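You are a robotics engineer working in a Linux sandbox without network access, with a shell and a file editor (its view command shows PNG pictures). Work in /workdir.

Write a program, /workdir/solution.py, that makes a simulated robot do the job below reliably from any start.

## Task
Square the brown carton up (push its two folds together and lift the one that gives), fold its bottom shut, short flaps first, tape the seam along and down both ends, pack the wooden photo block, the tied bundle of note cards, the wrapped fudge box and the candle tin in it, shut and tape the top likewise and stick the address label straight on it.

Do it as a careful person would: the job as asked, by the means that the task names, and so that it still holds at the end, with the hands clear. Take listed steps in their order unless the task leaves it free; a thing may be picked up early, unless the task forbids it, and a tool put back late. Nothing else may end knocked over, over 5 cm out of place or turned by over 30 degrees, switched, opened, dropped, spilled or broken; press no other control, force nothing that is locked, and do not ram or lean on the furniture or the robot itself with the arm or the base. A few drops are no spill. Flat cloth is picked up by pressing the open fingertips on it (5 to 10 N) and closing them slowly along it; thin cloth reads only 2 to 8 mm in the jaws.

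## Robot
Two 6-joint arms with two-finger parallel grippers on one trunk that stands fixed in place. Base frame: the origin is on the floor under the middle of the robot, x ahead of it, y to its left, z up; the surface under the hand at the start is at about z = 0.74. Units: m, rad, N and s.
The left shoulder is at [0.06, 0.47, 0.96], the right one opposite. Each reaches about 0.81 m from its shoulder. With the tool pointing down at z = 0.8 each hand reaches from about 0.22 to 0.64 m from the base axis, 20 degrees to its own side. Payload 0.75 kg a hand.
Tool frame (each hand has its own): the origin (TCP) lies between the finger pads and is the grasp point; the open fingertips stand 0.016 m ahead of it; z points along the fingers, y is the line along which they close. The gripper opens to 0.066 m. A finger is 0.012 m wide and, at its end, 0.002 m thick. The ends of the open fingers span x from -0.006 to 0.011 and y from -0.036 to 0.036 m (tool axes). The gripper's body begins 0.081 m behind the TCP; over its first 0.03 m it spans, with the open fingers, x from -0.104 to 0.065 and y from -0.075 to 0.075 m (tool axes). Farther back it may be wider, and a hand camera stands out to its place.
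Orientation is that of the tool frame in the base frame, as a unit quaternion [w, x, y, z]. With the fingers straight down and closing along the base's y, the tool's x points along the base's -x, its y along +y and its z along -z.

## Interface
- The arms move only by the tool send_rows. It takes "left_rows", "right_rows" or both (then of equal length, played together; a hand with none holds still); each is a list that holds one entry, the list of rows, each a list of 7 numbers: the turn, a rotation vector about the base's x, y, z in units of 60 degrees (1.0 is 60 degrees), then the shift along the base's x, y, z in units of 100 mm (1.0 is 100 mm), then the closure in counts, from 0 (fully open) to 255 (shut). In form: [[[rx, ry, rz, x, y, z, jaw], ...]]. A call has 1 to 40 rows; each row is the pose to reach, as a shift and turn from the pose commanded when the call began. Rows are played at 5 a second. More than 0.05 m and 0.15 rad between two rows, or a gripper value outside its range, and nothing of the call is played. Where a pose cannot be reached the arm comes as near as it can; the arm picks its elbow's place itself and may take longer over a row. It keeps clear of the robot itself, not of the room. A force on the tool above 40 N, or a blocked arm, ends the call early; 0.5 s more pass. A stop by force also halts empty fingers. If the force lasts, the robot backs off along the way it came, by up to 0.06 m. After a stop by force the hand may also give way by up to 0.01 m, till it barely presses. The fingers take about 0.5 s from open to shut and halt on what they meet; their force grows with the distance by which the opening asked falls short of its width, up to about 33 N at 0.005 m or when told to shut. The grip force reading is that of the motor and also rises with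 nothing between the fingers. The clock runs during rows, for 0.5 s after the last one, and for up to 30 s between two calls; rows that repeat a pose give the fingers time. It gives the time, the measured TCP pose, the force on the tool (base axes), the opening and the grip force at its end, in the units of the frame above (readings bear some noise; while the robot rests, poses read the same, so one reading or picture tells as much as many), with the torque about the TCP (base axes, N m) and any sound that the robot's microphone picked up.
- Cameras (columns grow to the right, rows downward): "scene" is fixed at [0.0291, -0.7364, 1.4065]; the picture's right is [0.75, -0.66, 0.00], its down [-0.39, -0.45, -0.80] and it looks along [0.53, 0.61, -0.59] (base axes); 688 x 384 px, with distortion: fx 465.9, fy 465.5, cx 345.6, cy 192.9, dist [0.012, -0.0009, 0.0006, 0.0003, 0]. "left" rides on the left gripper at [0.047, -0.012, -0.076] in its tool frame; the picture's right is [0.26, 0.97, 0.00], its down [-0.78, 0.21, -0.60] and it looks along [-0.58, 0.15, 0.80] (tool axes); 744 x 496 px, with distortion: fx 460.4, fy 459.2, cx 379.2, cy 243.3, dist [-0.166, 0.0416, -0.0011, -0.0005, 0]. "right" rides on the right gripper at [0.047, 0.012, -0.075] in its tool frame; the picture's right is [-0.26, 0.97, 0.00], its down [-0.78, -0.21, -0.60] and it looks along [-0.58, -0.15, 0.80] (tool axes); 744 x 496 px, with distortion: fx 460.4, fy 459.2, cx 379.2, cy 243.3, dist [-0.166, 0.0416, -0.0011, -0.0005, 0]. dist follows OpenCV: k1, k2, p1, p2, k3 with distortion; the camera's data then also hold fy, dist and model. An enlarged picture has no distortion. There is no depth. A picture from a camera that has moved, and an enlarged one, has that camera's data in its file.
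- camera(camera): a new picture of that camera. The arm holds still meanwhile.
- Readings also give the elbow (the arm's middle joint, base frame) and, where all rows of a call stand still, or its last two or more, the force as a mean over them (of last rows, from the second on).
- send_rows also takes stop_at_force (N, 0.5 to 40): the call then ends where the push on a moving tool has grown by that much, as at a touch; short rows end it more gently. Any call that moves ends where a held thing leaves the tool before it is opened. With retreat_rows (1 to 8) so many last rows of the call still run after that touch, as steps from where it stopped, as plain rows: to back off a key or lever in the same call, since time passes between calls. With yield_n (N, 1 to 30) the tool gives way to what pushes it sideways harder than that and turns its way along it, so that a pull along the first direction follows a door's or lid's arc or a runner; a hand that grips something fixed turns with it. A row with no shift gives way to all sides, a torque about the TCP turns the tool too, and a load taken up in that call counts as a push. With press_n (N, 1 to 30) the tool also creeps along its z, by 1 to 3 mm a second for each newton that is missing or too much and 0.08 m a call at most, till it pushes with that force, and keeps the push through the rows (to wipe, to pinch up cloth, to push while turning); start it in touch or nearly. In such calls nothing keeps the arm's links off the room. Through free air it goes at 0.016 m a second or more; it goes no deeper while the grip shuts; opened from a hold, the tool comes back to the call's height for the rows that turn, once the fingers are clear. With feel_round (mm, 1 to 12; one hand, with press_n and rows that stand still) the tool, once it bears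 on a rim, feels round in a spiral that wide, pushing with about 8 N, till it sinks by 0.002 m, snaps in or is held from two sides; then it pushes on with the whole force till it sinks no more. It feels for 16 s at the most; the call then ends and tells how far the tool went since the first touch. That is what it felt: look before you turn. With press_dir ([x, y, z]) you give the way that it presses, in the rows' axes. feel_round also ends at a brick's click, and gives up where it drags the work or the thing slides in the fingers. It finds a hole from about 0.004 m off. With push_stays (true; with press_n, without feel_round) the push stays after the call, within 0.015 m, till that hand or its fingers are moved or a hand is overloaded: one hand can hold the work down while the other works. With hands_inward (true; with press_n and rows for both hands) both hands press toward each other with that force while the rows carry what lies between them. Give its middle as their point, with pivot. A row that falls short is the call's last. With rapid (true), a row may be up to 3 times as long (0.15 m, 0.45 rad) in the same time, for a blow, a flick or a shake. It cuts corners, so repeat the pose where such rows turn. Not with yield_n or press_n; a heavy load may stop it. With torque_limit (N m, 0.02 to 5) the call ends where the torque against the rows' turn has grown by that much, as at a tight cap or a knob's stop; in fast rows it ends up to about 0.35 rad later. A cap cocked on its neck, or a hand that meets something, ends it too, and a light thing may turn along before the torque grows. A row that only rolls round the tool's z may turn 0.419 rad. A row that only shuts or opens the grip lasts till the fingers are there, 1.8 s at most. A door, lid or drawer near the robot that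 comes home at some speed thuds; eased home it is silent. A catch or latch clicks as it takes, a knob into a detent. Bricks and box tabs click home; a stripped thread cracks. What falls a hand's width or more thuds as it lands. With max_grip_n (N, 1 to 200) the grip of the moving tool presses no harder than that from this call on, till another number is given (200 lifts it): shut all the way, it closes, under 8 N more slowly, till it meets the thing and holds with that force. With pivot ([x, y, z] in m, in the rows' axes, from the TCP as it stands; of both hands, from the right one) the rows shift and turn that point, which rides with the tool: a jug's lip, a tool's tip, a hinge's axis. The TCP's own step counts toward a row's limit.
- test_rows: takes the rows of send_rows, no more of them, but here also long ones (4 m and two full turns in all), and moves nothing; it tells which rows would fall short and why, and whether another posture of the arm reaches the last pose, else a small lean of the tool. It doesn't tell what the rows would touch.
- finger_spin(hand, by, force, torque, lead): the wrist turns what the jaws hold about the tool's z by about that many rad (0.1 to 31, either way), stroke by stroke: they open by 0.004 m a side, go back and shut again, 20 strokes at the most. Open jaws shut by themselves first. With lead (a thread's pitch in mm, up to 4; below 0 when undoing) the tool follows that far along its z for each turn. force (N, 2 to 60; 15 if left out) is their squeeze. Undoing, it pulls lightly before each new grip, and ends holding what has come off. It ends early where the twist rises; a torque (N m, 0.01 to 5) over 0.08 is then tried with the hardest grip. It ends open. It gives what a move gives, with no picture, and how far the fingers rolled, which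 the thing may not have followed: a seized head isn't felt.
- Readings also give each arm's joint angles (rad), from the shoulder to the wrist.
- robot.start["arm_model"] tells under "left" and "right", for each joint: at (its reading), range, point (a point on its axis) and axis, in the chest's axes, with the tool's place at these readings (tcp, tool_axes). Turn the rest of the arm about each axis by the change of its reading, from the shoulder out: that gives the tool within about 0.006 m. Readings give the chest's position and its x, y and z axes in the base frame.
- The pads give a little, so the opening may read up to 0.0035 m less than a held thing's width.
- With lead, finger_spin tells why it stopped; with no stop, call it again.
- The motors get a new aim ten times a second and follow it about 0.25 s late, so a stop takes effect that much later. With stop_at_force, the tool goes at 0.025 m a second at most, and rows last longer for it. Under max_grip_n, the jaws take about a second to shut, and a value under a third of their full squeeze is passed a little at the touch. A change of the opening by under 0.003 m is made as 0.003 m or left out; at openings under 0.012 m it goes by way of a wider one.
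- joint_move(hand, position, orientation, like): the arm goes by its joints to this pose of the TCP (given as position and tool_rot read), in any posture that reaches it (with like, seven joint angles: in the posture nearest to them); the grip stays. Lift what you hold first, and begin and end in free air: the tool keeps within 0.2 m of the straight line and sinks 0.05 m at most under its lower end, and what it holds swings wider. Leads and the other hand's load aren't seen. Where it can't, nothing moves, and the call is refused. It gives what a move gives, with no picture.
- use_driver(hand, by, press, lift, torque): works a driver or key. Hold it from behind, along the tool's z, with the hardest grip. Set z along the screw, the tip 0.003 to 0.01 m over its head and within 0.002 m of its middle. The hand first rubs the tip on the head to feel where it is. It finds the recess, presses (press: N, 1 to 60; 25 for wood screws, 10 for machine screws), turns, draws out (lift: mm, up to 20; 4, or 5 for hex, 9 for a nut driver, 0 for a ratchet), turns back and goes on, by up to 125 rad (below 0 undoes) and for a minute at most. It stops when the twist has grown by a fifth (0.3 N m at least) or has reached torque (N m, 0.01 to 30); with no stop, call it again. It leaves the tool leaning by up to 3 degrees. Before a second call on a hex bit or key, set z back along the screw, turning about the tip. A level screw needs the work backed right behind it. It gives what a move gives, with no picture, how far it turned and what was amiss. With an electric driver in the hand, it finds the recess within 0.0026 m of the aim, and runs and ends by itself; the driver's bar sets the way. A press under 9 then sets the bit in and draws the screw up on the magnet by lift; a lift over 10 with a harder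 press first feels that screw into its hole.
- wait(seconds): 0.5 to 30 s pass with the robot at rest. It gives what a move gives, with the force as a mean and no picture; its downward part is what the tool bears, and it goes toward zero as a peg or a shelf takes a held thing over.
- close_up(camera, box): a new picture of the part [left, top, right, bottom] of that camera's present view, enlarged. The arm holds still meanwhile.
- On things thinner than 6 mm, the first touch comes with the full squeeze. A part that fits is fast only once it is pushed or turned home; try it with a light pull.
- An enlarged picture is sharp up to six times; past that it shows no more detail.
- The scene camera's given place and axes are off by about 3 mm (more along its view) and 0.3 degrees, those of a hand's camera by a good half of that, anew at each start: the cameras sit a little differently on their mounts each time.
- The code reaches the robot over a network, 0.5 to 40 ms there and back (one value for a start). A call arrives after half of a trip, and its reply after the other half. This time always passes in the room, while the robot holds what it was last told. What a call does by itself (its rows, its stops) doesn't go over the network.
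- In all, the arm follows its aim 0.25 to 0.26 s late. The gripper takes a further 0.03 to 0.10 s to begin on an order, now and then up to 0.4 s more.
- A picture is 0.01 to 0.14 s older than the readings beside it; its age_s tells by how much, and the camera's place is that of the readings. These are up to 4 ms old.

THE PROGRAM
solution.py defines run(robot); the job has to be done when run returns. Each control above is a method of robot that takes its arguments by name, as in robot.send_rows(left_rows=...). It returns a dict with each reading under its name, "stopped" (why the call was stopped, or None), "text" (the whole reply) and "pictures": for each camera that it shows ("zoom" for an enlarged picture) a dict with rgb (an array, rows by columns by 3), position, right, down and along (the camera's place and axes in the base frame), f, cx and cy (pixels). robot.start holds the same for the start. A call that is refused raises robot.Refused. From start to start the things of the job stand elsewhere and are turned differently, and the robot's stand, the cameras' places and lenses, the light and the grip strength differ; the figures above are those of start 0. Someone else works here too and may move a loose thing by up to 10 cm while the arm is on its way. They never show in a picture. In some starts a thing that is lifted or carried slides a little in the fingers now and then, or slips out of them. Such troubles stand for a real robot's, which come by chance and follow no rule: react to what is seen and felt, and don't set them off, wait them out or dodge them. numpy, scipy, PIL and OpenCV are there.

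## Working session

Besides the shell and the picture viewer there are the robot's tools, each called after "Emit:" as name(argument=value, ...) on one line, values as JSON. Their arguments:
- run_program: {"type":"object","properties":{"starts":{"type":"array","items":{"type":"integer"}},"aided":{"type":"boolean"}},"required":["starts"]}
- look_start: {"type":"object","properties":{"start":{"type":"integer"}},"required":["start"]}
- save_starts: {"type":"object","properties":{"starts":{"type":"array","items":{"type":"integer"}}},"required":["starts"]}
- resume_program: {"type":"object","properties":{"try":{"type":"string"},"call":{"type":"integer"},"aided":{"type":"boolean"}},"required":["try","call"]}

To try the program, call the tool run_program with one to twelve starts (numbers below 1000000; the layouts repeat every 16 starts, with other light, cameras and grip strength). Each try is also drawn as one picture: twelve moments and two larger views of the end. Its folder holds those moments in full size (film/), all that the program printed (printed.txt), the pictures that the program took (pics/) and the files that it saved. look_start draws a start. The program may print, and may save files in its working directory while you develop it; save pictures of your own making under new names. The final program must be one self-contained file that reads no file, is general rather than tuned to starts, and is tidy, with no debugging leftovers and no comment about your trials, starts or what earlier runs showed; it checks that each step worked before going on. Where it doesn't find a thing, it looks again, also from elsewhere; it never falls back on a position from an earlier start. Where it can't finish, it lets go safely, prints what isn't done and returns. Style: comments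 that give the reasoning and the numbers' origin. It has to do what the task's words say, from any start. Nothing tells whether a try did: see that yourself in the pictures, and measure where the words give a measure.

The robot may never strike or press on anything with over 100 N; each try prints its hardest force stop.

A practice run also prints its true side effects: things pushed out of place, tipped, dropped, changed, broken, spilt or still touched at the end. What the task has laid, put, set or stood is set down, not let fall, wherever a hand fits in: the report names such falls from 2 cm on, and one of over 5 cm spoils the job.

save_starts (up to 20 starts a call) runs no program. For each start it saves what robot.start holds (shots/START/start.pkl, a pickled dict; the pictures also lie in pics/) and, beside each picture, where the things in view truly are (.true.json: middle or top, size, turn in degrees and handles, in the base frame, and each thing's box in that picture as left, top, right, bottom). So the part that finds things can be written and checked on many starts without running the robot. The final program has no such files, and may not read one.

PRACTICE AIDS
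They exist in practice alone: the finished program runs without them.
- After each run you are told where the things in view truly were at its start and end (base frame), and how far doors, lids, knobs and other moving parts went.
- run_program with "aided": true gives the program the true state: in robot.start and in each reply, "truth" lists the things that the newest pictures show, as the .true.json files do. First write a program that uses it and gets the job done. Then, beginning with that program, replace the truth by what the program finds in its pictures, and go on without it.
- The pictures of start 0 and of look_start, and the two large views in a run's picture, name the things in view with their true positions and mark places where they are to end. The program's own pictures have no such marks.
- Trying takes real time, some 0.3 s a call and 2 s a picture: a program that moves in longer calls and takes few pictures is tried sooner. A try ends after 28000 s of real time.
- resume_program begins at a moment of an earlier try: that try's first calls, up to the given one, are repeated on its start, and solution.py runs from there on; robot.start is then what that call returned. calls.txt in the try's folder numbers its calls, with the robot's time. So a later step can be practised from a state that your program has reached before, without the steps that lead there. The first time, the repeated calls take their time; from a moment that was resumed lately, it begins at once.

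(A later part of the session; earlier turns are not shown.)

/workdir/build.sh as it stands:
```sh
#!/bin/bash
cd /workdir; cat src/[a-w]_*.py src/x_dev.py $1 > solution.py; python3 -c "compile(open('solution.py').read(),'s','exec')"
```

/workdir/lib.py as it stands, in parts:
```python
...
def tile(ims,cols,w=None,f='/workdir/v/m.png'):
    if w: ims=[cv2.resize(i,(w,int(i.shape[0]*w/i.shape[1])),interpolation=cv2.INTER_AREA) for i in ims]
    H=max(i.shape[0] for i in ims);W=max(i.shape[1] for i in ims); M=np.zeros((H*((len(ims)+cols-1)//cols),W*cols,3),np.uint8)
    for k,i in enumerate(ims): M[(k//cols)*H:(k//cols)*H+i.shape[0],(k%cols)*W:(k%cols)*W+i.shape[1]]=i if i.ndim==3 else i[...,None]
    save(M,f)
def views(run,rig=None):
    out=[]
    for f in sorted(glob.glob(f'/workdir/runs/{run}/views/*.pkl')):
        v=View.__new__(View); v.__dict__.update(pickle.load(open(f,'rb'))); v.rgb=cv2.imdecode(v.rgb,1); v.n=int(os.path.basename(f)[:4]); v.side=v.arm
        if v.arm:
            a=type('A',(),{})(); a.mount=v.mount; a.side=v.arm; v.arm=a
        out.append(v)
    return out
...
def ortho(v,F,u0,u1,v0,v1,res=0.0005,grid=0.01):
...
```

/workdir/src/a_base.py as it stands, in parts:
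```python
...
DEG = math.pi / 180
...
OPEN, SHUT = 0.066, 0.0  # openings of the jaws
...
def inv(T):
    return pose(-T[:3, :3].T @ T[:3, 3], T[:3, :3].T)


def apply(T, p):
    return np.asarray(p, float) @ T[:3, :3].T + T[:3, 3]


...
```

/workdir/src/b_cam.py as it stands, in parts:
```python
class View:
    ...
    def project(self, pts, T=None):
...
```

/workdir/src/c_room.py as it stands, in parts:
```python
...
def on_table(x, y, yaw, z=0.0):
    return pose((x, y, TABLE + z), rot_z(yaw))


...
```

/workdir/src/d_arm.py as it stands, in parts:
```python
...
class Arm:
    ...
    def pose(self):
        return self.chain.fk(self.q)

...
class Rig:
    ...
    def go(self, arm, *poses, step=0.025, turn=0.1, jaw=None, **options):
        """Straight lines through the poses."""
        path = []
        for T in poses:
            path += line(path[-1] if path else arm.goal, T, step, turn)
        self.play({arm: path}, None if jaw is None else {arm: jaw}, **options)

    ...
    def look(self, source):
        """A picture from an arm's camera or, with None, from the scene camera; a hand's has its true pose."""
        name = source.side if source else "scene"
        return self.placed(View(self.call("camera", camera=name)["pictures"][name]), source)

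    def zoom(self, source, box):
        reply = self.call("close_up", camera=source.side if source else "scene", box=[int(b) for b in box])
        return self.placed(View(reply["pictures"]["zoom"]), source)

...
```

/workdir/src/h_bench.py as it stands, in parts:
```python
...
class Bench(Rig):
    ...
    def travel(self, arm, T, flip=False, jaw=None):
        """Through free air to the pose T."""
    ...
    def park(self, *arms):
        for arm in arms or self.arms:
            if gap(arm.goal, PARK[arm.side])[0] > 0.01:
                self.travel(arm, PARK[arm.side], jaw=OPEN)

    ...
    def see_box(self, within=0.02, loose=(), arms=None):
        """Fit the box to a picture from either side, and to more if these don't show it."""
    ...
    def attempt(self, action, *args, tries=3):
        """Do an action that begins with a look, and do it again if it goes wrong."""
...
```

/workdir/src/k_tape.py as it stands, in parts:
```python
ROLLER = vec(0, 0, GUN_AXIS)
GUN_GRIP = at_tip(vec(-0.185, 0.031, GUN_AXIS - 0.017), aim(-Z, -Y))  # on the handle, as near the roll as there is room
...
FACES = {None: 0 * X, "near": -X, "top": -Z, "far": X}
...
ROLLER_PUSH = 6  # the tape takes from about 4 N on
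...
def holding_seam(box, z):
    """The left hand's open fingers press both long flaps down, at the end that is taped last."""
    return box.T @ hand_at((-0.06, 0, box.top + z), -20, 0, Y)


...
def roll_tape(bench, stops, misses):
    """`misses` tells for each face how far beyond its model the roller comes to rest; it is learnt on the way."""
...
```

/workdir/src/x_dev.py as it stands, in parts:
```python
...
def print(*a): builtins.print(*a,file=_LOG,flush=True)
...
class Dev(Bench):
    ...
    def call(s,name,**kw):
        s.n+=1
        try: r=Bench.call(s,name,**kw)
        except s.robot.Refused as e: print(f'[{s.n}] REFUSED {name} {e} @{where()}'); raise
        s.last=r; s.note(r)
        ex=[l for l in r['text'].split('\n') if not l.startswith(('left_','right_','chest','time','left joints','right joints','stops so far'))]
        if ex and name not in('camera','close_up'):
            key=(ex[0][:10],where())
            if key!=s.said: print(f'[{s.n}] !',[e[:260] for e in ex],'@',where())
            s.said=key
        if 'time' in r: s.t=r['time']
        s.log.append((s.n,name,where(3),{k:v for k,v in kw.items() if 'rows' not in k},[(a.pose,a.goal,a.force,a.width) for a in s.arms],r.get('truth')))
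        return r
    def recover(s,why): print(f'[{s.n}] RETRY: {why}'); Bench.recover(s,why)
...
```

View /workdir/v/m.png

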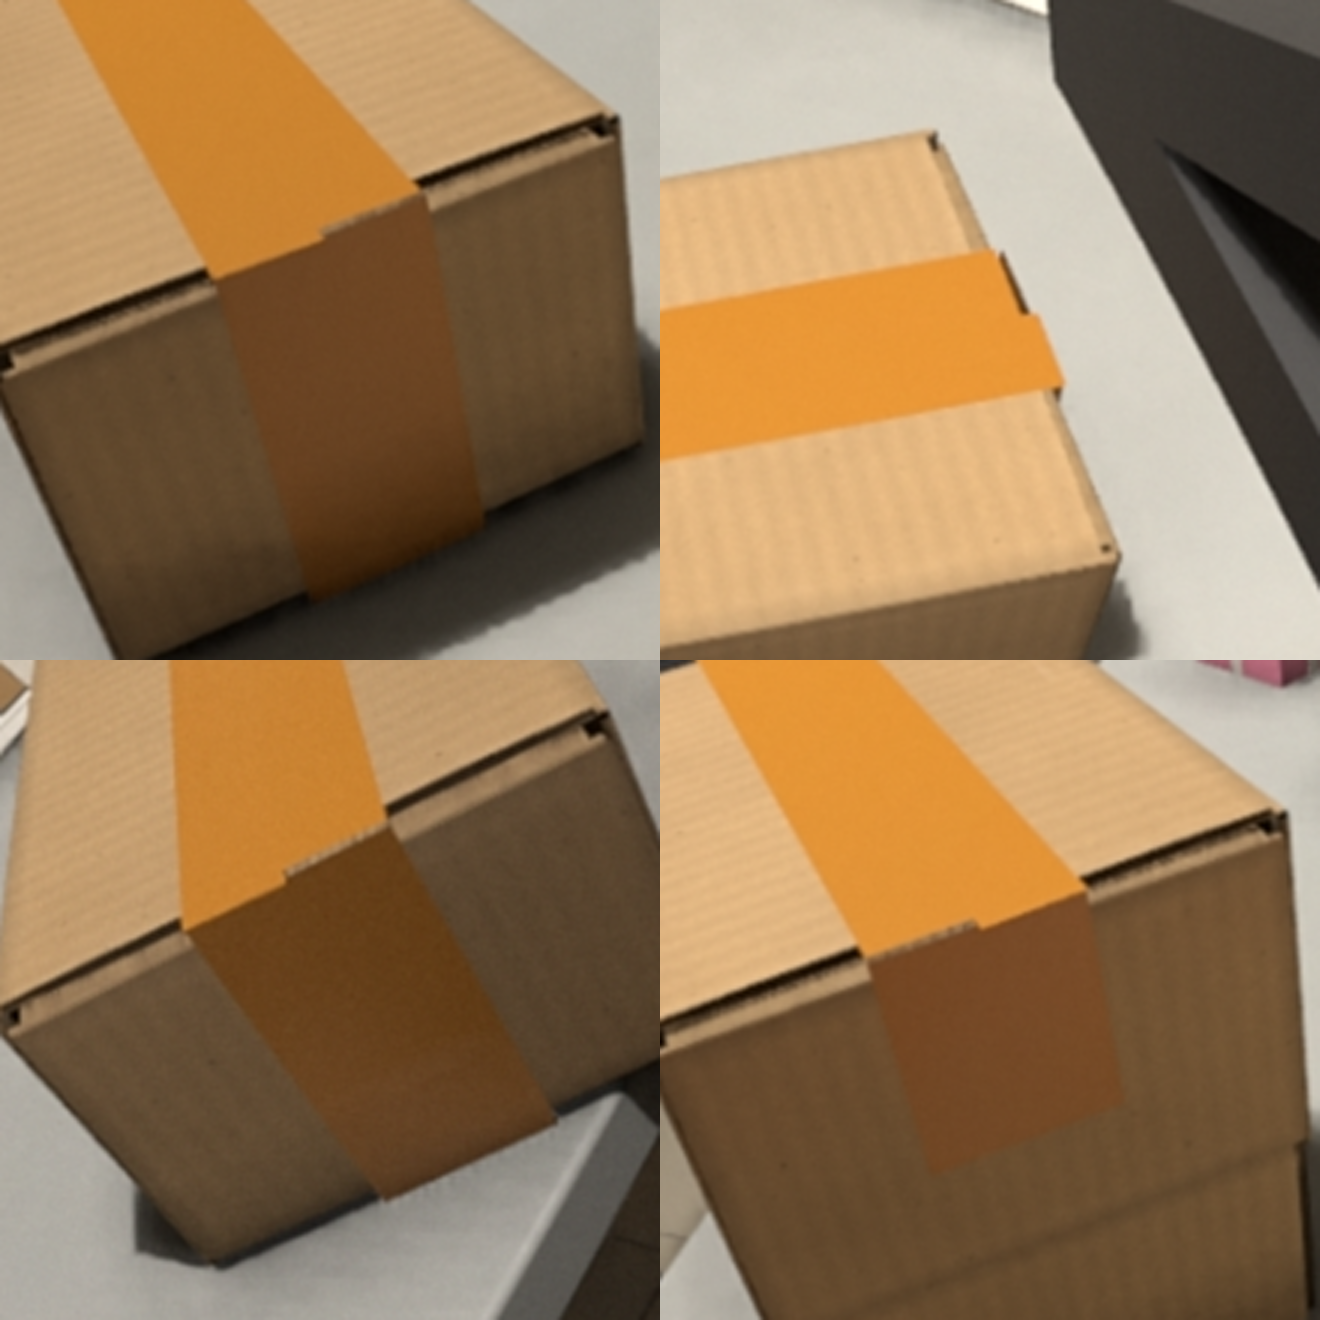

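```bash
cd /workdir; export OMP_NUM_THREADS=1; cat > ex/r.py <<'E'
RESUME=[('078_start11',13)]
import re
def main(d,L,R):
    d.park(L); d.attempt(take_gun); box=d.box
    d.see_box(arms=[L])
    d.travel(L, holding_seam(box, 0.07), jaw=OPEN); L.push = -14 * Z
    d.go(L, holding_seam(box, 0.002), step=0.006); box.flaps[:] = 90 * DEG
    global ROLLER_PUSH
    def rt(stop,misses):
        roll_tape(d,[stop],misses); g=d.now.get('red tape gun'); G=R.pose@inv(GUN_GRIP)
        rock=(apply(inv(G),g['centre'])[1]-0.0475-apply(inv(G),g['handles'][0])[1]+0.031)/0.0933/DEG if g else 0
        p=apply(inv(box.T)@G,ROLLER)-Z*box.top
        print(f"   {d.n} {stop} roller {np.round(p*1e3)} rock {rock:.0f} w {R.width} {re.findall('heard: .*',d.heard)}")
    for push,slant,zs in ((6,25,(-0.03,-0.002)),(6,25,(-0.03,-0.022,-0.014,-0.008,-0.002,0.004)),(5,25,(-0.03,-0.002)),(6,35,(-0.03,-0.002)),(7,25,(-0.045,-0.035,-0.025,-0.015,-0.002))):
        print('stroke',push,slant); ROLLER_PUSH=push; misses=dict.fromkeys(FACES,0.0)
        try:
            for stop in [(0.14,-0.055,slant,None),(0.1155,-0.055,slant,'near'),(0.1155,-0.055,slant,'near')]+[(0.1155,z,slant,'near') for z in zs]+[(0.116,0.022,slant,None),(0.116,0.06,slant,None),(0.14,0.13,15,None),(0.16,0.04,15,None)]: rt(stop,misses)
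        except Failed as e: print(e); d.recover(e); L.push=-14*Z
E
sed -i "s/if key!=s.said:/if key!=s.said or 'snap' in ex[0]:/" src/x_dev.py; ./build.sh ex/r.py
```

```text
(no output)
```

Emit:
resume_program(try="078_start11", call=618, aided=true)

```text
start 11: the program ran to its end; ended at 1632 s after 71 calls; force stops 0; side effects: parcel back top is still touched; parcel front top is still touched; parcel gun is still touched; parcel gun does not stay where it was left; picture: runs/079_start11/film.png
truly, at the start (base frame, m): brown carton middle [0.48, -0.063, 0.742], turned -69.0 degrees; wooden photo block middle [0.357, 0.183, 0.752], turned -88.0 degrees; brown carton inside top [0.441, -0.078, 0.813], turned -69.0 degrees; tied bundle of note cards middle [0.498, 0.123, 0.75], turned -100.0 degrees; wrapped fudge box middle [0.344, 0.267, 0.757], turned 54.0 degrees; candle tin middle [0.491, 0.306, 0.757], turned -110.0 degrees; address label middle [0.602, 0.214, 0.815], turned -98.0 degrees; brown carton left bottom flap middle [0.395, -0.064, 0.748], turned to 0.0 degrees (shut 90.0, open 0.0); brown carton front bottom flap middle [0.402, -0.093, 0.742], turned to 0.0 degrees (shut 90.0, open 0.0); brown carton left wall middle [0.469, -0.035, 0.748], turned to 2.0 degrees (shut 90.0, open 0.0); label feeder middle [0.628, 0.21, 0.777], turned -98.0 degrees; brown carton back bottom flap middle [0.452, -0.224, 0.751], turned to 0.0 degrees (shut 90.0, open 0.0); brown carton back wall middle [0.53, -0.194, 0.751], turned to 178.0 degrees (shut 90.0, open 0.0); brown carton left top flap middle [0.544, -0.007, 0.748], turned to 0.0 degrees (shut 90.0, open 0.0); brown carton front top flap middle [0.559, -0.034, 0.742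], turned to 0.0 degrees (shut 90.0, open 0.0)
truly, at the end (base frame, m): brown carton middle [0.439, -0.023, 0.79], turned -48.0 degrees; tied bundle of note cards middle [0.43, -0.113, 0.757], turned -46.0 degrees; wrapped fudge box middle [0.413, -0.05, 0.76], turned 132.0 degrees; candle tin middle [0.361, -0.102, 0.761], turned -158.0 degrees; address label middle [0.602, 0.214, 0.815], turned -98.0 degrees; brown carton left top flap middle [0.344, -0.024, 0.834], turned to 90.1 degrees (shut 90.0, open 0.0); brown carton left wall middle [0.319, 0.002, 0.79], turned to 88.0 degrees (shut 90.0, open 0.0); brown carton front top flap middle [0.413, -0.047, 0.838], turned to 90.3 degrees (shut 90.0, open 0.0); brown carton back top flap middle [0.363, -0.099, 0.838], turned to 90.3 degrees (shut 90.0, open 0.0); red tape gun middle [0.546, -0.244, 0.978], turned 116.0 degrees; brown carton back wall middle [0.337, -0.124, 0.79], turned to 92.0 degrees (shut 90.0, open 0.0); brown carton right top flap middle [0.432, -0.123, 0.834], turned to 90.0 degrees (shut 90.0, open 0.0); brown carton back bottom flap middle [0.363, -0.099, 0.742], turned to 90.1 degrees (shut 90.0, open 0.0); brown carton right bottom flap middle [0.432, -0.123, 0.745], turned to 89.7 degrees (shut 90.0, open 0.0); brown carton right wall middle [0.457, -0.148, 0.79], turned to 88.0 degrees (shut 90.0, open 0.0); carton leaflet middle [0.775, -0.106, 0.873], turned -91.0 degrees
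truly, parts that move: brown carton left bottom flap turns from 90 (shut) to 0 (open) degrees: 0 at the start, 0 to 89.8 on the way, 89.7 at the end; brown carton front bottom flap turns from 90 (shut) to 0 (open) degrees: 0 at the start, 0 to 90.1 on the way, 90 at the end; brown carton left wall turns from 90 (shut) to 0 (open) degrees: 2 at the start, 2 to 88 on the way, 88 at the end; brown carton back bottom flap turns from 90 (shut) to 0 (open) degrees: 0 at the start, 0 to 90.1 on the way, 90.1 at the end; brown carton back wall turns from 90 (shut) to 0 (open) degrees: 178 at the start, 92 to 178 on the way, 92 at the end; brown carton left top flap turns from 90 (shut) to 0 (open) degrees: 0 at the start, 0 to 148.3 on the way, 90.1 at the end; brown carton front top flap turns from 90 (shut) to 0 (open) degrees: 0 at the start, -62 to 90.3 on the way, 90.3 at the end; brown carton back top flap turns from 90 (shut) to 0 (open) degrees: -60.5 at the start, -60.5 to 90.3 on the way, 90.3 at the end
```

```bash
cd /workdir; grep -v '! \[' runs/079_start11/out.txt | cut -c1-150
```

```text
[621]   saw tape gun [ 0.647 -0.406 14.5  ] sup 0.94 col 2.60 err [ 0.9 -2.3] -0.5 @confirm<take_gun<main
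[628]   right holds tape gun w=0.023
[635]   saw box [ 0.388 -0.067] [-47.  92.  86.  90.  48.  46.] sup 0.91 err [3.8 0. ] 0.6 | bb=90 bt=47 fb=90 ft=46 lb=90 lt=88 lw=88 rb=90 rt=89 @fi
stroke 6 25
   638 (0.14, -0.055, 25, None) roller [139.  -1. -57.] rock 0 w 0.0218 []
   639 (0.1155, -0.055, 25, 'near') roller [109.  -3. -56.] rock 5 w 0.0227 ['heard: rip']
   640 (0.1155, -0.055, 25, 'near') roller [105.  -1. -56.] rock 7 w 0.0231 []
   641 (0.1155, -0.03, 25, 'near') roller [100.  -3. -33.] rock 9 w 0.0237 ['heard: rip']
   642 (0.1155, -0.002, 25, 'near') roller [95. -3. -5.] rock 11 w 0.0239 ['heard: snap, rip']
   643 (0.116, 0.022, 25, None) roller [114.  -2.  17.] rock 1 w 0.0217 []
   644 (0.116, 0.06, 25, None) roller [114.  -2.  55.] rock 2 w 0.0217 []
   645 (0.14, 0.13, 15, None) roller [140.  -2. 125.] rock 1 w 0.0217 ['heard: snap']
   646 (0.16, 0.04, 15, None) roller [157.  -1.  38.] rock 1 w 0.0217 []
stroke 6 25
   647 (0.14, -0.055, 25, None) roller [139.  -1. -57.] rock 1 w 0.0217 []
   648 (0.1155, -0.055, 25, 'near') roller [110.  -1. -56.] rock 6 w 0.0228 ['heard: rip']
   649 (0.1155, -0.055, 25, 'near') roller [107.  -1. -55.] rock 7 w 0.023 []
   650 (0.1155, -0.03, 25, 'near') roller [101.  -3. -34.] rock 9 w 0.0235 ['heard: rip']
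   651 (0.1155, -0.022, 25, 'near') roller [ 98.  -3. -26.] rock 10 w 0.0238 ['heard: snap, rip']
   652 (0.1155, -0.014, 25, 'near') roller [ 94.  -3. -17.] rock 11 w 0.0242 []
   653 (0.1155, -0.008, 25, 'near') roller [ 91.  -3. -12.] rock 12 w 0.0245 ['heard: rip']
   654 (0.1155, -0.002, 25, 'near') roller [91. -3. -6.] rock 12 w 0.0245 []
   655 (0.1155, 0.004, 25, 'near') roller [89. -4. -1.] rock 12 w 0.0246 []
   656 (0.116, 0.022, 25, None) roller [117.  -1.  18.] rock 2 w 0.0218 []
   657 (0.116, 0.06, 25, None) roller [116.  -1.  55.] rock 2 w 0.0217 []
   658 (0.14, 0.13, 15, None) roller [141.  -2. 125.] rock 1 w 0.0217 ['heard: snap']
   659 (0.16, 0.04, 15, None) roller [159.  -0.  38.] rock 1 w 0.0217 []
stroke 5 25
   660 (0.14, -0.055, 25, None) roller [139.  -0. -58.] rock 1 w 0.0217 []
   661 (0.1155, -0.055, 25, 'near') roller [113.  -0. -57.] rock 6 w 0.0225 ['heard: rip']
   662 (0.1155, -0.055, 25, 'near') roller [113.  -0. -56.] rock 6 w 0.0225 []
   663 (0.1155, -0.03, 25, 'near') roller [108.  -3. -34.] rock 7 w 0.023 ['heard: rip']
   664 (0.1155, -0.002, 25, 'near') roller [106.  -4.  -7.] rock 8 w 0.0232 ['heard: snap, rip']
   665 (0.116, 0.022, 25, None) roller [116.  -2.  16.] rock 5 w 0.0225 []
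   666 (0.116, 0.06, 25, None) roller [116.  -1.  55.] rock 2 w 0.0217 ['heard: rip']
   667 (0.14, 0.13, 15, None) roller [139.  -1. 124.] rock 1 w 0.0217 ['heard: snap']
   668 (0.16, 0.04, 15, None) roller [159.  -0.  38.] rock 1 w 0.0217 []
stroke 6 35
   669 (0.14, -0.055, 35, None) roller [139.  -1. -57.] rock 1 w 0.0217 []
   670 (0.1155, -0.055, 35, 'near') roller [113.  -2. -56.] rock 8 w 0.0231 ['heard: rip']
   671 (0.1155, -0.055, 35, 'near') roller [112.  -2. -56.] rock 8 w 0.0232 []
   672 (0.1155, -0.03, 35, 'near') roller [107.  -3. -35.] rock 10 w 0.0237 ['heard: rip']
   673 (0.1155, -0.002, 35, 'near') roller [103.  -3.  -6.] rock 11 w 0.0241 ['heard: rip, snap, rip']
   674 (0.116, 0.022, 35, None) roller [115.  -1.  18.] rock 7 w 0.023 []
   675 (0.116, 0.06, 35, None) roller [115.  -2.  56.] rock 5 w 0.0225 []
   676 (0.14, 0.13, 15, None) roller [141.  -1. 125.] rock 1 w 0.0217 ['heard: snap']
   677 (0.16, 0.04, 15, None) roller [159.   0.  38.] rock 1 w 0.0217 []
stroke 7 25
   678 (0.14, -0.055, 25, None) roller [138.  -1. -57.] rock 1 w 0.0217 []
   679 (0.1155, -0.055, 25, 'near') roller [106.  -2. -55.] rock 8 w 0.0234 ['heard: rip']
   680 (0.1155, -0.055, 25, 'near') roller [102.  -1. -53.] rock 9 w 0.0238 []
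   681 (0.1155, -0.045, 25, 'near') roller [ 94.  -2. -47.] rock 12 w 0.0245 []
   682 (0.1155, -0.035, 25, 'near') roller [ 88.  -3. -38.] rock 14 w 0.0252 ['heard: rip']
   683 (0.1155, -0.025, 25, 'near') roller [ 87.  -4. -29.] rock 14 w 0.0252 []
   684 (0.1155, -0.015, 25, 'near') roller [ 86.  -5. -20.] rock 14 w 0.0253 []
   685 (0.1155, -0.002, 25, 'near') roller [85. -4. -6.] rock 15 w 0.0253 ['heard: rip, snap, rip']
   686 (0.116, 0.022, 25, None) roller [115.  -1.  17.] rock 6 w 0.0228 []
   687 (0.116, 0.06, 25, None) roller [114.  -1.  55.] rock 2 w 0.0217 []
   688 (0.14, 0.13, 15, None) roller [140.  -2. 125.] rock 1 w 0.0217 ['heard: snap']
   689 (0.16, 0.04, 15, None) roller [159.  -1.  37.] rock 1 w 0.0217 []
END
```

```bash
cd /workdir; export OMP_NUM_THREADS=1; python - <<'E'
s=open('ex/r.py').read()
a=s.index('    for push,slant,zs in'); 
s=s[:a]+'''    for z0 in (-0.038,-0.042,-0.045,-0.048,-0.051):
        print('stroke',z0); misses=dict.fromkeys(FACES,0.0); slant=25
        for stop in [(0.14,z0,slant,None),(0.1155,z0,slant,'near'),(0.1155,z0,slant,'near')]+[(0.1155,z,slant,'near') for z in (-0.03,-0.002)]+[(0.116,0.022,slant,None),(0.14,0.13,15,None),(0.16,0.04,15,None)]: rt(stop,misses)
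        if z0==-0.038:
            u=d.look(None).project(apply(box.T,[(0.1,0,0.06)]))[0]; d.zoom(None,[u[0]-45,u[1]-30,u[0]+45,u[1]+30])
'''
open('ex/r.py','w').write(s)
E
./build.sh ex/r.py
```

```text
(no output)
```

Emit:
resume_program(try="078_start11", call=618, aided=true)

```text
start 11: the program ran to its end; ended at 1620 s after 59 calls; force stops 0; side effects: parcel back top is still touched; parcel front top is still touched; parcel gun is still touched; picture: runs/080_start11/film.png
truly, at the start (base frame, m): brown carton middle [0.48, -0.063, 0.742], turned -69.0 degrees; wooden photo block middle [0.357, 0.183, 0.752], turned -88.0 degrees; brown carton inside top [0.441, -0.078, 0.813], turned -69.0 degrees; tied bundle of note cards middle [0.498, 0.123, 0.75], turned -100.0 degrees; wrapped fudge box middle [0.344, 0.267, 0.757], turned 54.0 degrees; candle tin middle [0.491, 0.306, 0.757], turned -110.0 degrees; address label middle [0.602, 0.214, 0.815], turned -98.0 degrees; brown carton left bottom flap middle [0.395, -0.064, 0.748], turned to 0.0 degrees (shut 90.0, open 0.0); brown carton front bottom flap middle [0.402, -0.093, 0.742], turned to 0.0 degrees (shut 90.0, open 0.0); brown carton left wall middle [0.469, -0.035, 0.748], turned to 2.0 degrees (shut 90.0, open 0.0); label feeder middle [0.628, 0.21, 0.777], turned -98.0 degrees; brown carton back bottom flap middle [0.452, -0.224, 0.751], turned to 0.0 degrees (shut 90.0, open 0.0); brown carton back wall middle [0.53, -0.194, 0.751], turned to 178.0 degrees (shut 90.0, open 0.0); brown carton left top flap middle [0.544, -0.007, 0.748], turned to 0.0 degrees (shut 90.0, open 0.0); brown carton front top flap middle [0.559, -0.034, 0.742], turned to 0.0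 degrees (shut 90.0, open 0.0)
truly, at the end (base frame, m): brown carton middle [0.439, -0.022, 0.79], turned -47.0 degrees; tied bundle of note cards middle [0.43, -0.113, 0.757], turned -46.0 degrees; wrapped fudge box middle [0.412, -0.049, 0.76], turned 133.0 degrees; candle tin middle [0.36, -0.102, 0.761], turned -158.0 degrees; address label middle [0.602, 0.214, 0.815], turned -98.0 degrees; brown carton left top flap middle [0.344, -0.023, 0.834], turned to 90.1 degrees (shut 90.0, open 0.0); brown carton left wall middle [0.319, 0.002, 0.79], turned to 88.0 degrees (shut 90.0, open 0.0); brown carton front top flap middle [0.413, -0.047, 0.838], turned to 90.3 degrees (shut 90.0, open 0.0); brown carton back top flap middle [0.363, -0.099, 0.838], turned to 90.3 degrees (shut 90.0, open 0.0); red tape gun middle [0.547, -0.242, 0.978], turned 114.0 degrees; brown carton back wall middle [0.336, -0.123, 0.79], turned to 92.0 degrees (shut 90.0, open 0.0); brown carton right top flap middle [0.432, -0.122, 0.834], turned to 90.0 degrees (shut 90.0, open 0.0); brown carton back bottom flap middle [0.363, -0.099, 0.742], turned to 90.1 degrees (shut 90.0, open 0.0); brown carton right bottom flap middle [0.432, -0.122, 0.745], turned to 89.7 degrees (shut 90.0, open 0.0); brown carton right wall middle [0.457, -0.148, 0.79], turned to 88.0 degrees (shut 90.0, open 0.0); carton leaflet middle [0.775, -0.106, 0.873], turned -91.0 degrees
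truly, parts that move: brown carton left bottom flap turns from 90 (shut) to 0 (open) degrees: 0 at the start, 0 to 0 on the way, 0 at the end; brown carton front bottom flap turns from 90 (shut) to 0 (open) degrees: 0 at the start, 0 to 90 on the way, 90 at the end; brown carton left wall turns from 90 (shut) to 0 (open) degrees: 2 at the start, 2 to 88 on the way, 88 at the end; brown carton back bottom flap turns from 90 (shut) to 0 (open) degrees: 0 at the start, 0 to 90.1 on the way, 90.1 at the end; brown carton back wall turns from 90 (shut) to 0 (open) degrees: 178 at the start, 92 to 178 on the way, 92 at the end; brown carton left top flap turns from 90 (shut) to 0 (open) degrees: 0 at the start, 0 to 90.1 on the way, 90.1 at the end; brown carton front top flap turns from 90 (shut) to 0 (open) degrees: 0 at the start, 0 to 90.3 on the way, 90.3 at the end; brown carton back top flap turns from 90 (shut) to 0 (open) degrees: 46.9 at the start, 46.9 to 90.3 on the way, 90.3 at the end
```

```bash
cd /workdir; grep -v '! \[' runs/080_start11/out.txt | grep -v "0.16, \|(0.14, -" | cut -c1-150
```

```text
[621]   saw tape gun [ 0.646 -0.405 14.517] sup 0.94 col 2.60 err [ 0.4 -2.1] -0.5 @confirm<take_gun<main
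[626]   right holds tape gun w=0.023
[633]   saw box [ 0.387 -0.067] [-47.  92.  86.  91.  48.  47.] sup 0.91 err [3.5 0.3] 0.6 | bb=90 bt=47 fb=90 ft=46 lb=90 lt=88 lw=88 rb=90 rt=89 @fi
stroke -0.038
   637 (0.1155, -0.038, 25, 'near') roller [109.  -2. -38.] rock 5 w 0.0227 ['heard: rip']
   638 (0.1155, -0.038, 25, 'near') roller [105.  -1. -38.] rock 7 w 0.0231 ['heard: snap, rip']
   639 (0.1155, -0.03, 25, 'near') roller [ 99.  -2. -33.] rock 9 w 0.0237 []
   640 (0.1155, -0.002, 25, 'near') roller [93. -2. -6.] rock 11 w 0.0242 ['heard: snap, rip']
   641 (0.116, 0.022, 25, None) roller [113.  -2.  18.] rock 2 w 0.0217 []
   642 (0.14, 0.13, 15, None) roller [139.  -1. 126.] rock 1 w 0.0217 ['heard: snap']
stroke -0.042
   647 (0.1155, -0.042, 25, 'near') roller [109.  -2. -42.] rock 6 w 0.023 ['heard: rip']
   648 (0.1155, -0.042, 25, 'near') roller [105.  -1. -43.] rock 7 w 0.0232 ['heard: rip']
   649 (0.1155, -0.03, 25, 'near') roller [ 99.  -2. -34.] rock 9 w 0.0237 []
   650 (0.1155, -0.002, 25, 'near') roller [95. -2. -6.] rock 10 w 0.0241 ['heard: snap, rip']
   651 (0.116, 0.022, 25, None) roller [115.  -1.  18.] rock 2 w 0.0217 []
   652 (0.14, 0.13, 15, None) roller [139.  -1. 125.] rock 1 w 0.0217 ['heard: snap']
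stroke -0.045
   655 (0.1155, -0.045, 25, 'near') roller [109.  -3. -47.] rock 7 w 0.023 ['heard: rip']
   656 (0.1155, -0.045, 25, 'near') roller [106.  -2. -47.] rock 8 w 0.0232 []
   657 (0.1155, -0.03, 25, 'near') roller [100.  -2. -33.] rock 9 w 0.0237 ['heard: rip']
   658 (0.1155, -0.002, 25, 'near') roller [95. -3. -8.] rock 11 w 0.0242 ['heard: snap, rip']
   659 (0.116, 0.022, 25, None) roller [117.  -1.  17.] rock 4 w 0.0224 []
   660 (0.14, 0.13, 15, None) roller [141.  -1. 124.] rock 1 w 0.0217 ['heard: snap']
stroke -0.048
   663 (0.1155, -0.048, 25, 'near') roller [109.  -1. -49.] rock 8 w 0.0231 ['heard: rip']
   664 (0.1155, -0.048, 25, 'near') roller [104.  -0. -48.] rock 8 w 0.0235 []
   665 (0.1155, -0.03, 25, 'near') roller [ 99.  -2. -34.] rock 10 w 0.0239 []
   666 (0.1155, -0.002, 25, 'near') roller [94. -2. -6.] rock 12 w 0.0244 ['heard: rip, snap, rip']
   667 (0.116, 0.022, 25, None) roller [115.  -1.  17.] rock 5 w 0.0225 []
   668 (0.14, 0.13, 15, None) roller [139.  -1. 125.] rock 2 w 0.0217 ['heard: snap']
stroke -0.051
   671 (0.1155, -0.051, 25, 'near') roller [109.  -1. -52.] rock 8 w 0.0232 ['heard: rip']
   672 (0.1155, -0.051, 25, 'near') roller [105.  -2. -52.] rock 9 w 0.0235 []
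   673 (0.1155, -0.03, 25, 'near') roller [100.  -2. -34.] rock 10 w 0.0239 ['heard: rip']
   674 (0.1155, -0.002, 25, 'near') roller [95. -3. -8.] rock 12 w 0.0244 ['heard: rip, snap, rip']
   675 (0.116, 0.022, 25, None) roller [114.  -1.  18.] rock 6 w 0.0228 []
   676 (0.14, 0.13, 15, None) roller [140.  -1. 126.] rock 1 w 0.0217 ['heard: snap']
END
```

```bash
cd /workdir; export OMP_NUM_THREADS=1; ls runs | tr '\n' ' '; python - <<'E'
from lib import *
V=[v for v in views('080_start11')]
print([(v.n,v.side,v.where) for v in V])
v=V[0]
im=ortho(v,on_table(0.646,-0.405,14.5*DEG,0.054),-0.2,0.04,-0.04,0.13,res=0.00025)
tile([im,V[-1].rgb],1)
E
```

```text
002_start0 003_start0 004_start0 005_start7 006_start7 007_start7 008_start7 009_start7 010_start7 011_start9 012_start14 013_start3 014_start3 015_start0 016_start0 016_start11 016_start3 017_start0 017_start11 018_start0 018_start11 019_start11 020_start11 021_start11 022_start11 023_start11 024_start11 025_start11 026_start11 027_start11 028_start11 029_start11 030_start11 031_start11 032_start11 033_start11 034_start11 035_start11 036_start11 037_start11 038_start11 039_start11 040_start11 041_start11 042_start11 043_start11 044_start11 045_start11 046_start16 046_start17 046_start18 046_start19 046_start20 046_start21 046_start22 046_start23 047_start11 048_start11 049_start11 050_start11 051_start11 052_start11 053_start11 054_start11 055_start11 056_start11 057_start11 058_start11 059_start11 060_start11 061_start11 062_start11 063_start24 063_start25 063_start26 063_start27 063_start28 063_start29 063_start30 063_start31 064_start11 065_start0 065_start11 065_start8 065_start9 066_start9 067_start9 068_start9 069_start9 070_start9 071_start9 072_start9 073_start11 074_start11 075_start11 076_start11 077_start11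 078_start11 079_start11 080_start11 [(621, 'right', 'view<take_gun<main'), (631, 'left', 'view<see_box<main'), (633, 'left', 'view<see_box<main'), (644, None, 'main'), (645, None, 'zoom<main')]
```

View /workdir/v/m.png

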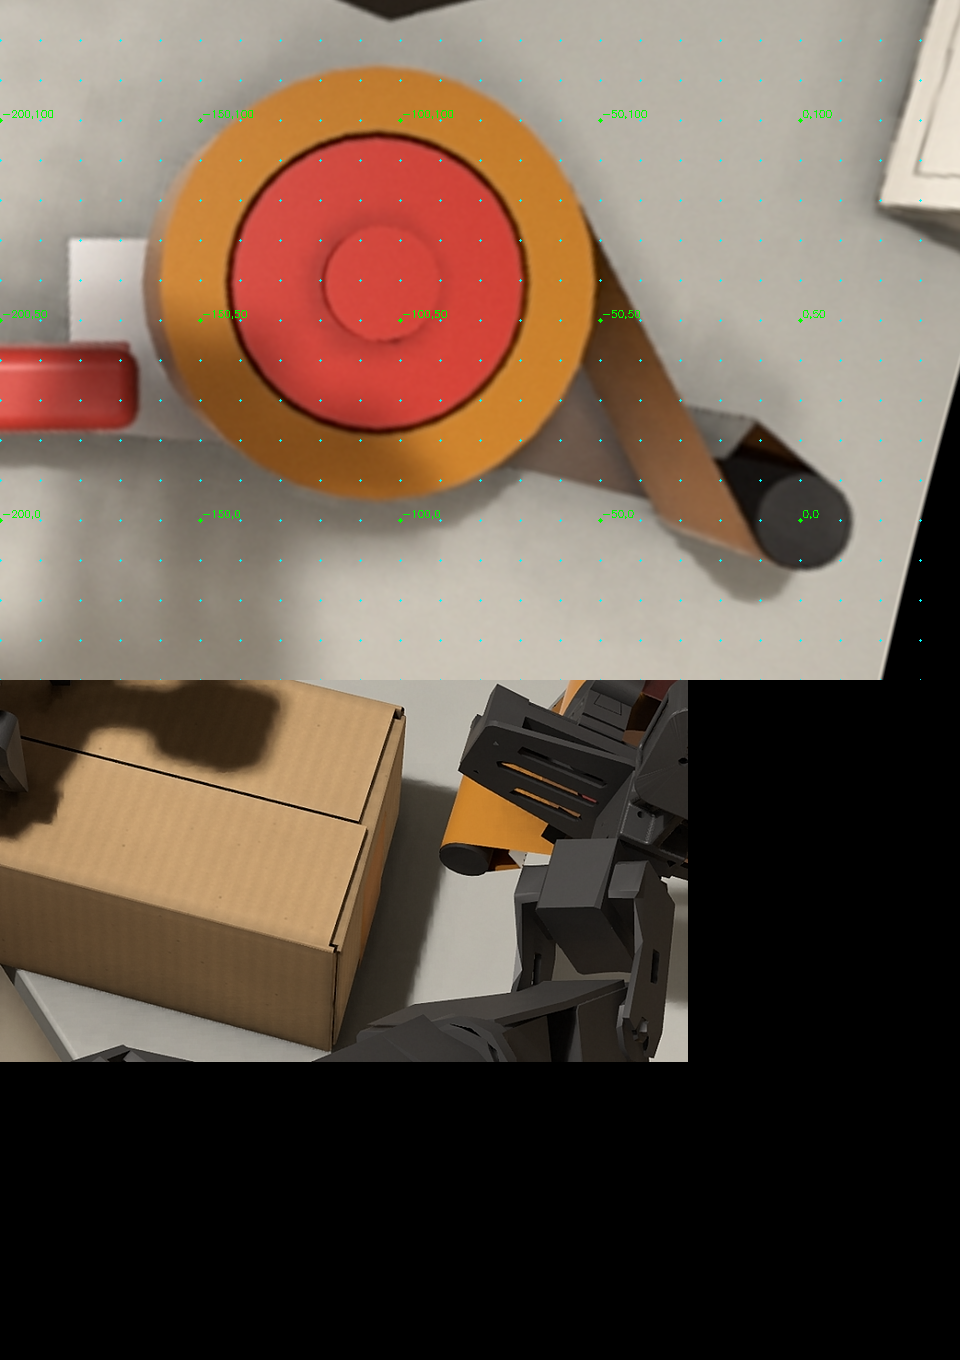

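```bash
cd /workdir; export OMP_NUM_THREADS=1; python - <<'E'
from lib import *
V=[v for v in views('080_start11')]
B=on_table(0.384,-0.067,-47.5*DEG)
F=B@pose((0.1035,0,0),np.column_stack([Y,Z,X]))
ims=[ortho(V[-1],F,-0.09,0.09,-0.01,0.11,res=0.0003,grid=0)]
for run in ('079_start11','080_start11'):
    ims.append(np.array(Image.open(sorted(glob.glob(f'runs/{run}/film/*'))[-1]).convert('RGB')))
tile(ims,2)
E
ls runs/079_start11/ runs/079_start11/film
```

```text
runs/079_start11/:
calls.txt
film
film.png
log.pkl
out.txt
pics
printed.txt
solution.py
views

runs/079_start11/film:
00_1338s.png
01_1338s.png
02_1413s.png
03_1413s.png
04_1413s.png
05_1476s.png
06_1476s.png
07_1555s.png
08_1555s.png
09_1555s.png
10_1632s.png
11_1632s.png
```

View /workdir/v/m.png

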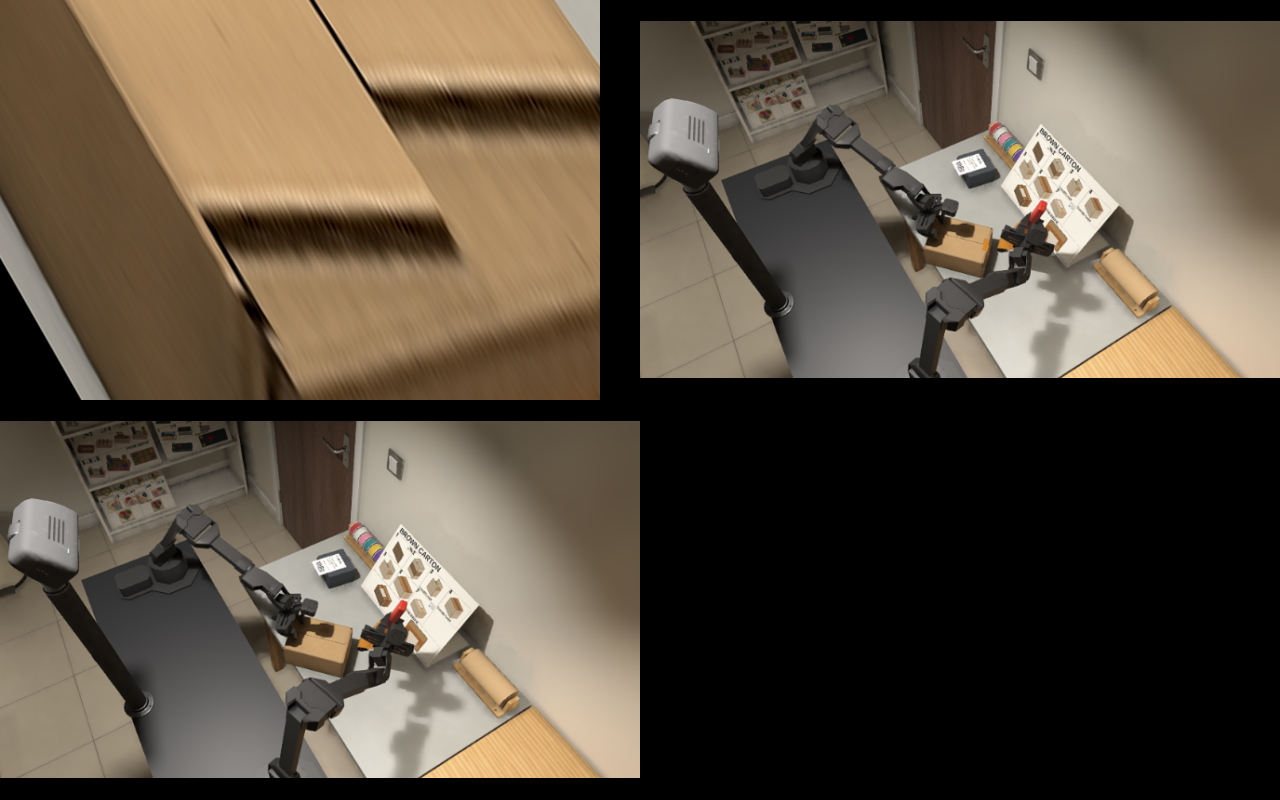

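```bash
cd /workdir; ls; wc -l src/*.py; cat build.sh; ls runs | tail -5
```

```text
bl.py
bt.py
build.sh
chk.py
dall.sh
db.pkl
des.py
dry.py
dv.py
ed.py
ex
film.py
fit.py
g.py
gl.py
gunlib.py
last.sh
layouts.py
lg.py
lib.py
mk.sh
mkdb.py
mont.py
old
orth.py
pics
runs
s1.py
s2.py
s3.py
s4.py
s5.py
s6.py
sfm.py
shots
solution.py
src
start0
stiff.py
t1.py
t2.py
v
vw.py
vz.py
   126 src/a_base.py
    34 src/b_cam.py
    67 src/c_kin.py
   119 src/c_room.py
   258 src/d_arm.py
   188 src/e_calib.py
   165 src/f_sight.py
   214 src/g_things.py
   305 src/h_bench.py
   159 src/i_carry.py
   348 src/j_carton.py
   203 src/k_tape.py
    74 src/l_pack.py
    92 src/m_label.py
    78 src/w_main.py
   100 src/x_dev.py
  2530 total
#!/bin/bash
cd /workdir; cat src/[a-w]_*.py src/x_dev.py $1 > solution.py; python3 -c "compile(open('solution.py').read(),'s','exec')"
076_start11
077_start11
078_start11
079_start11
080_start11
```

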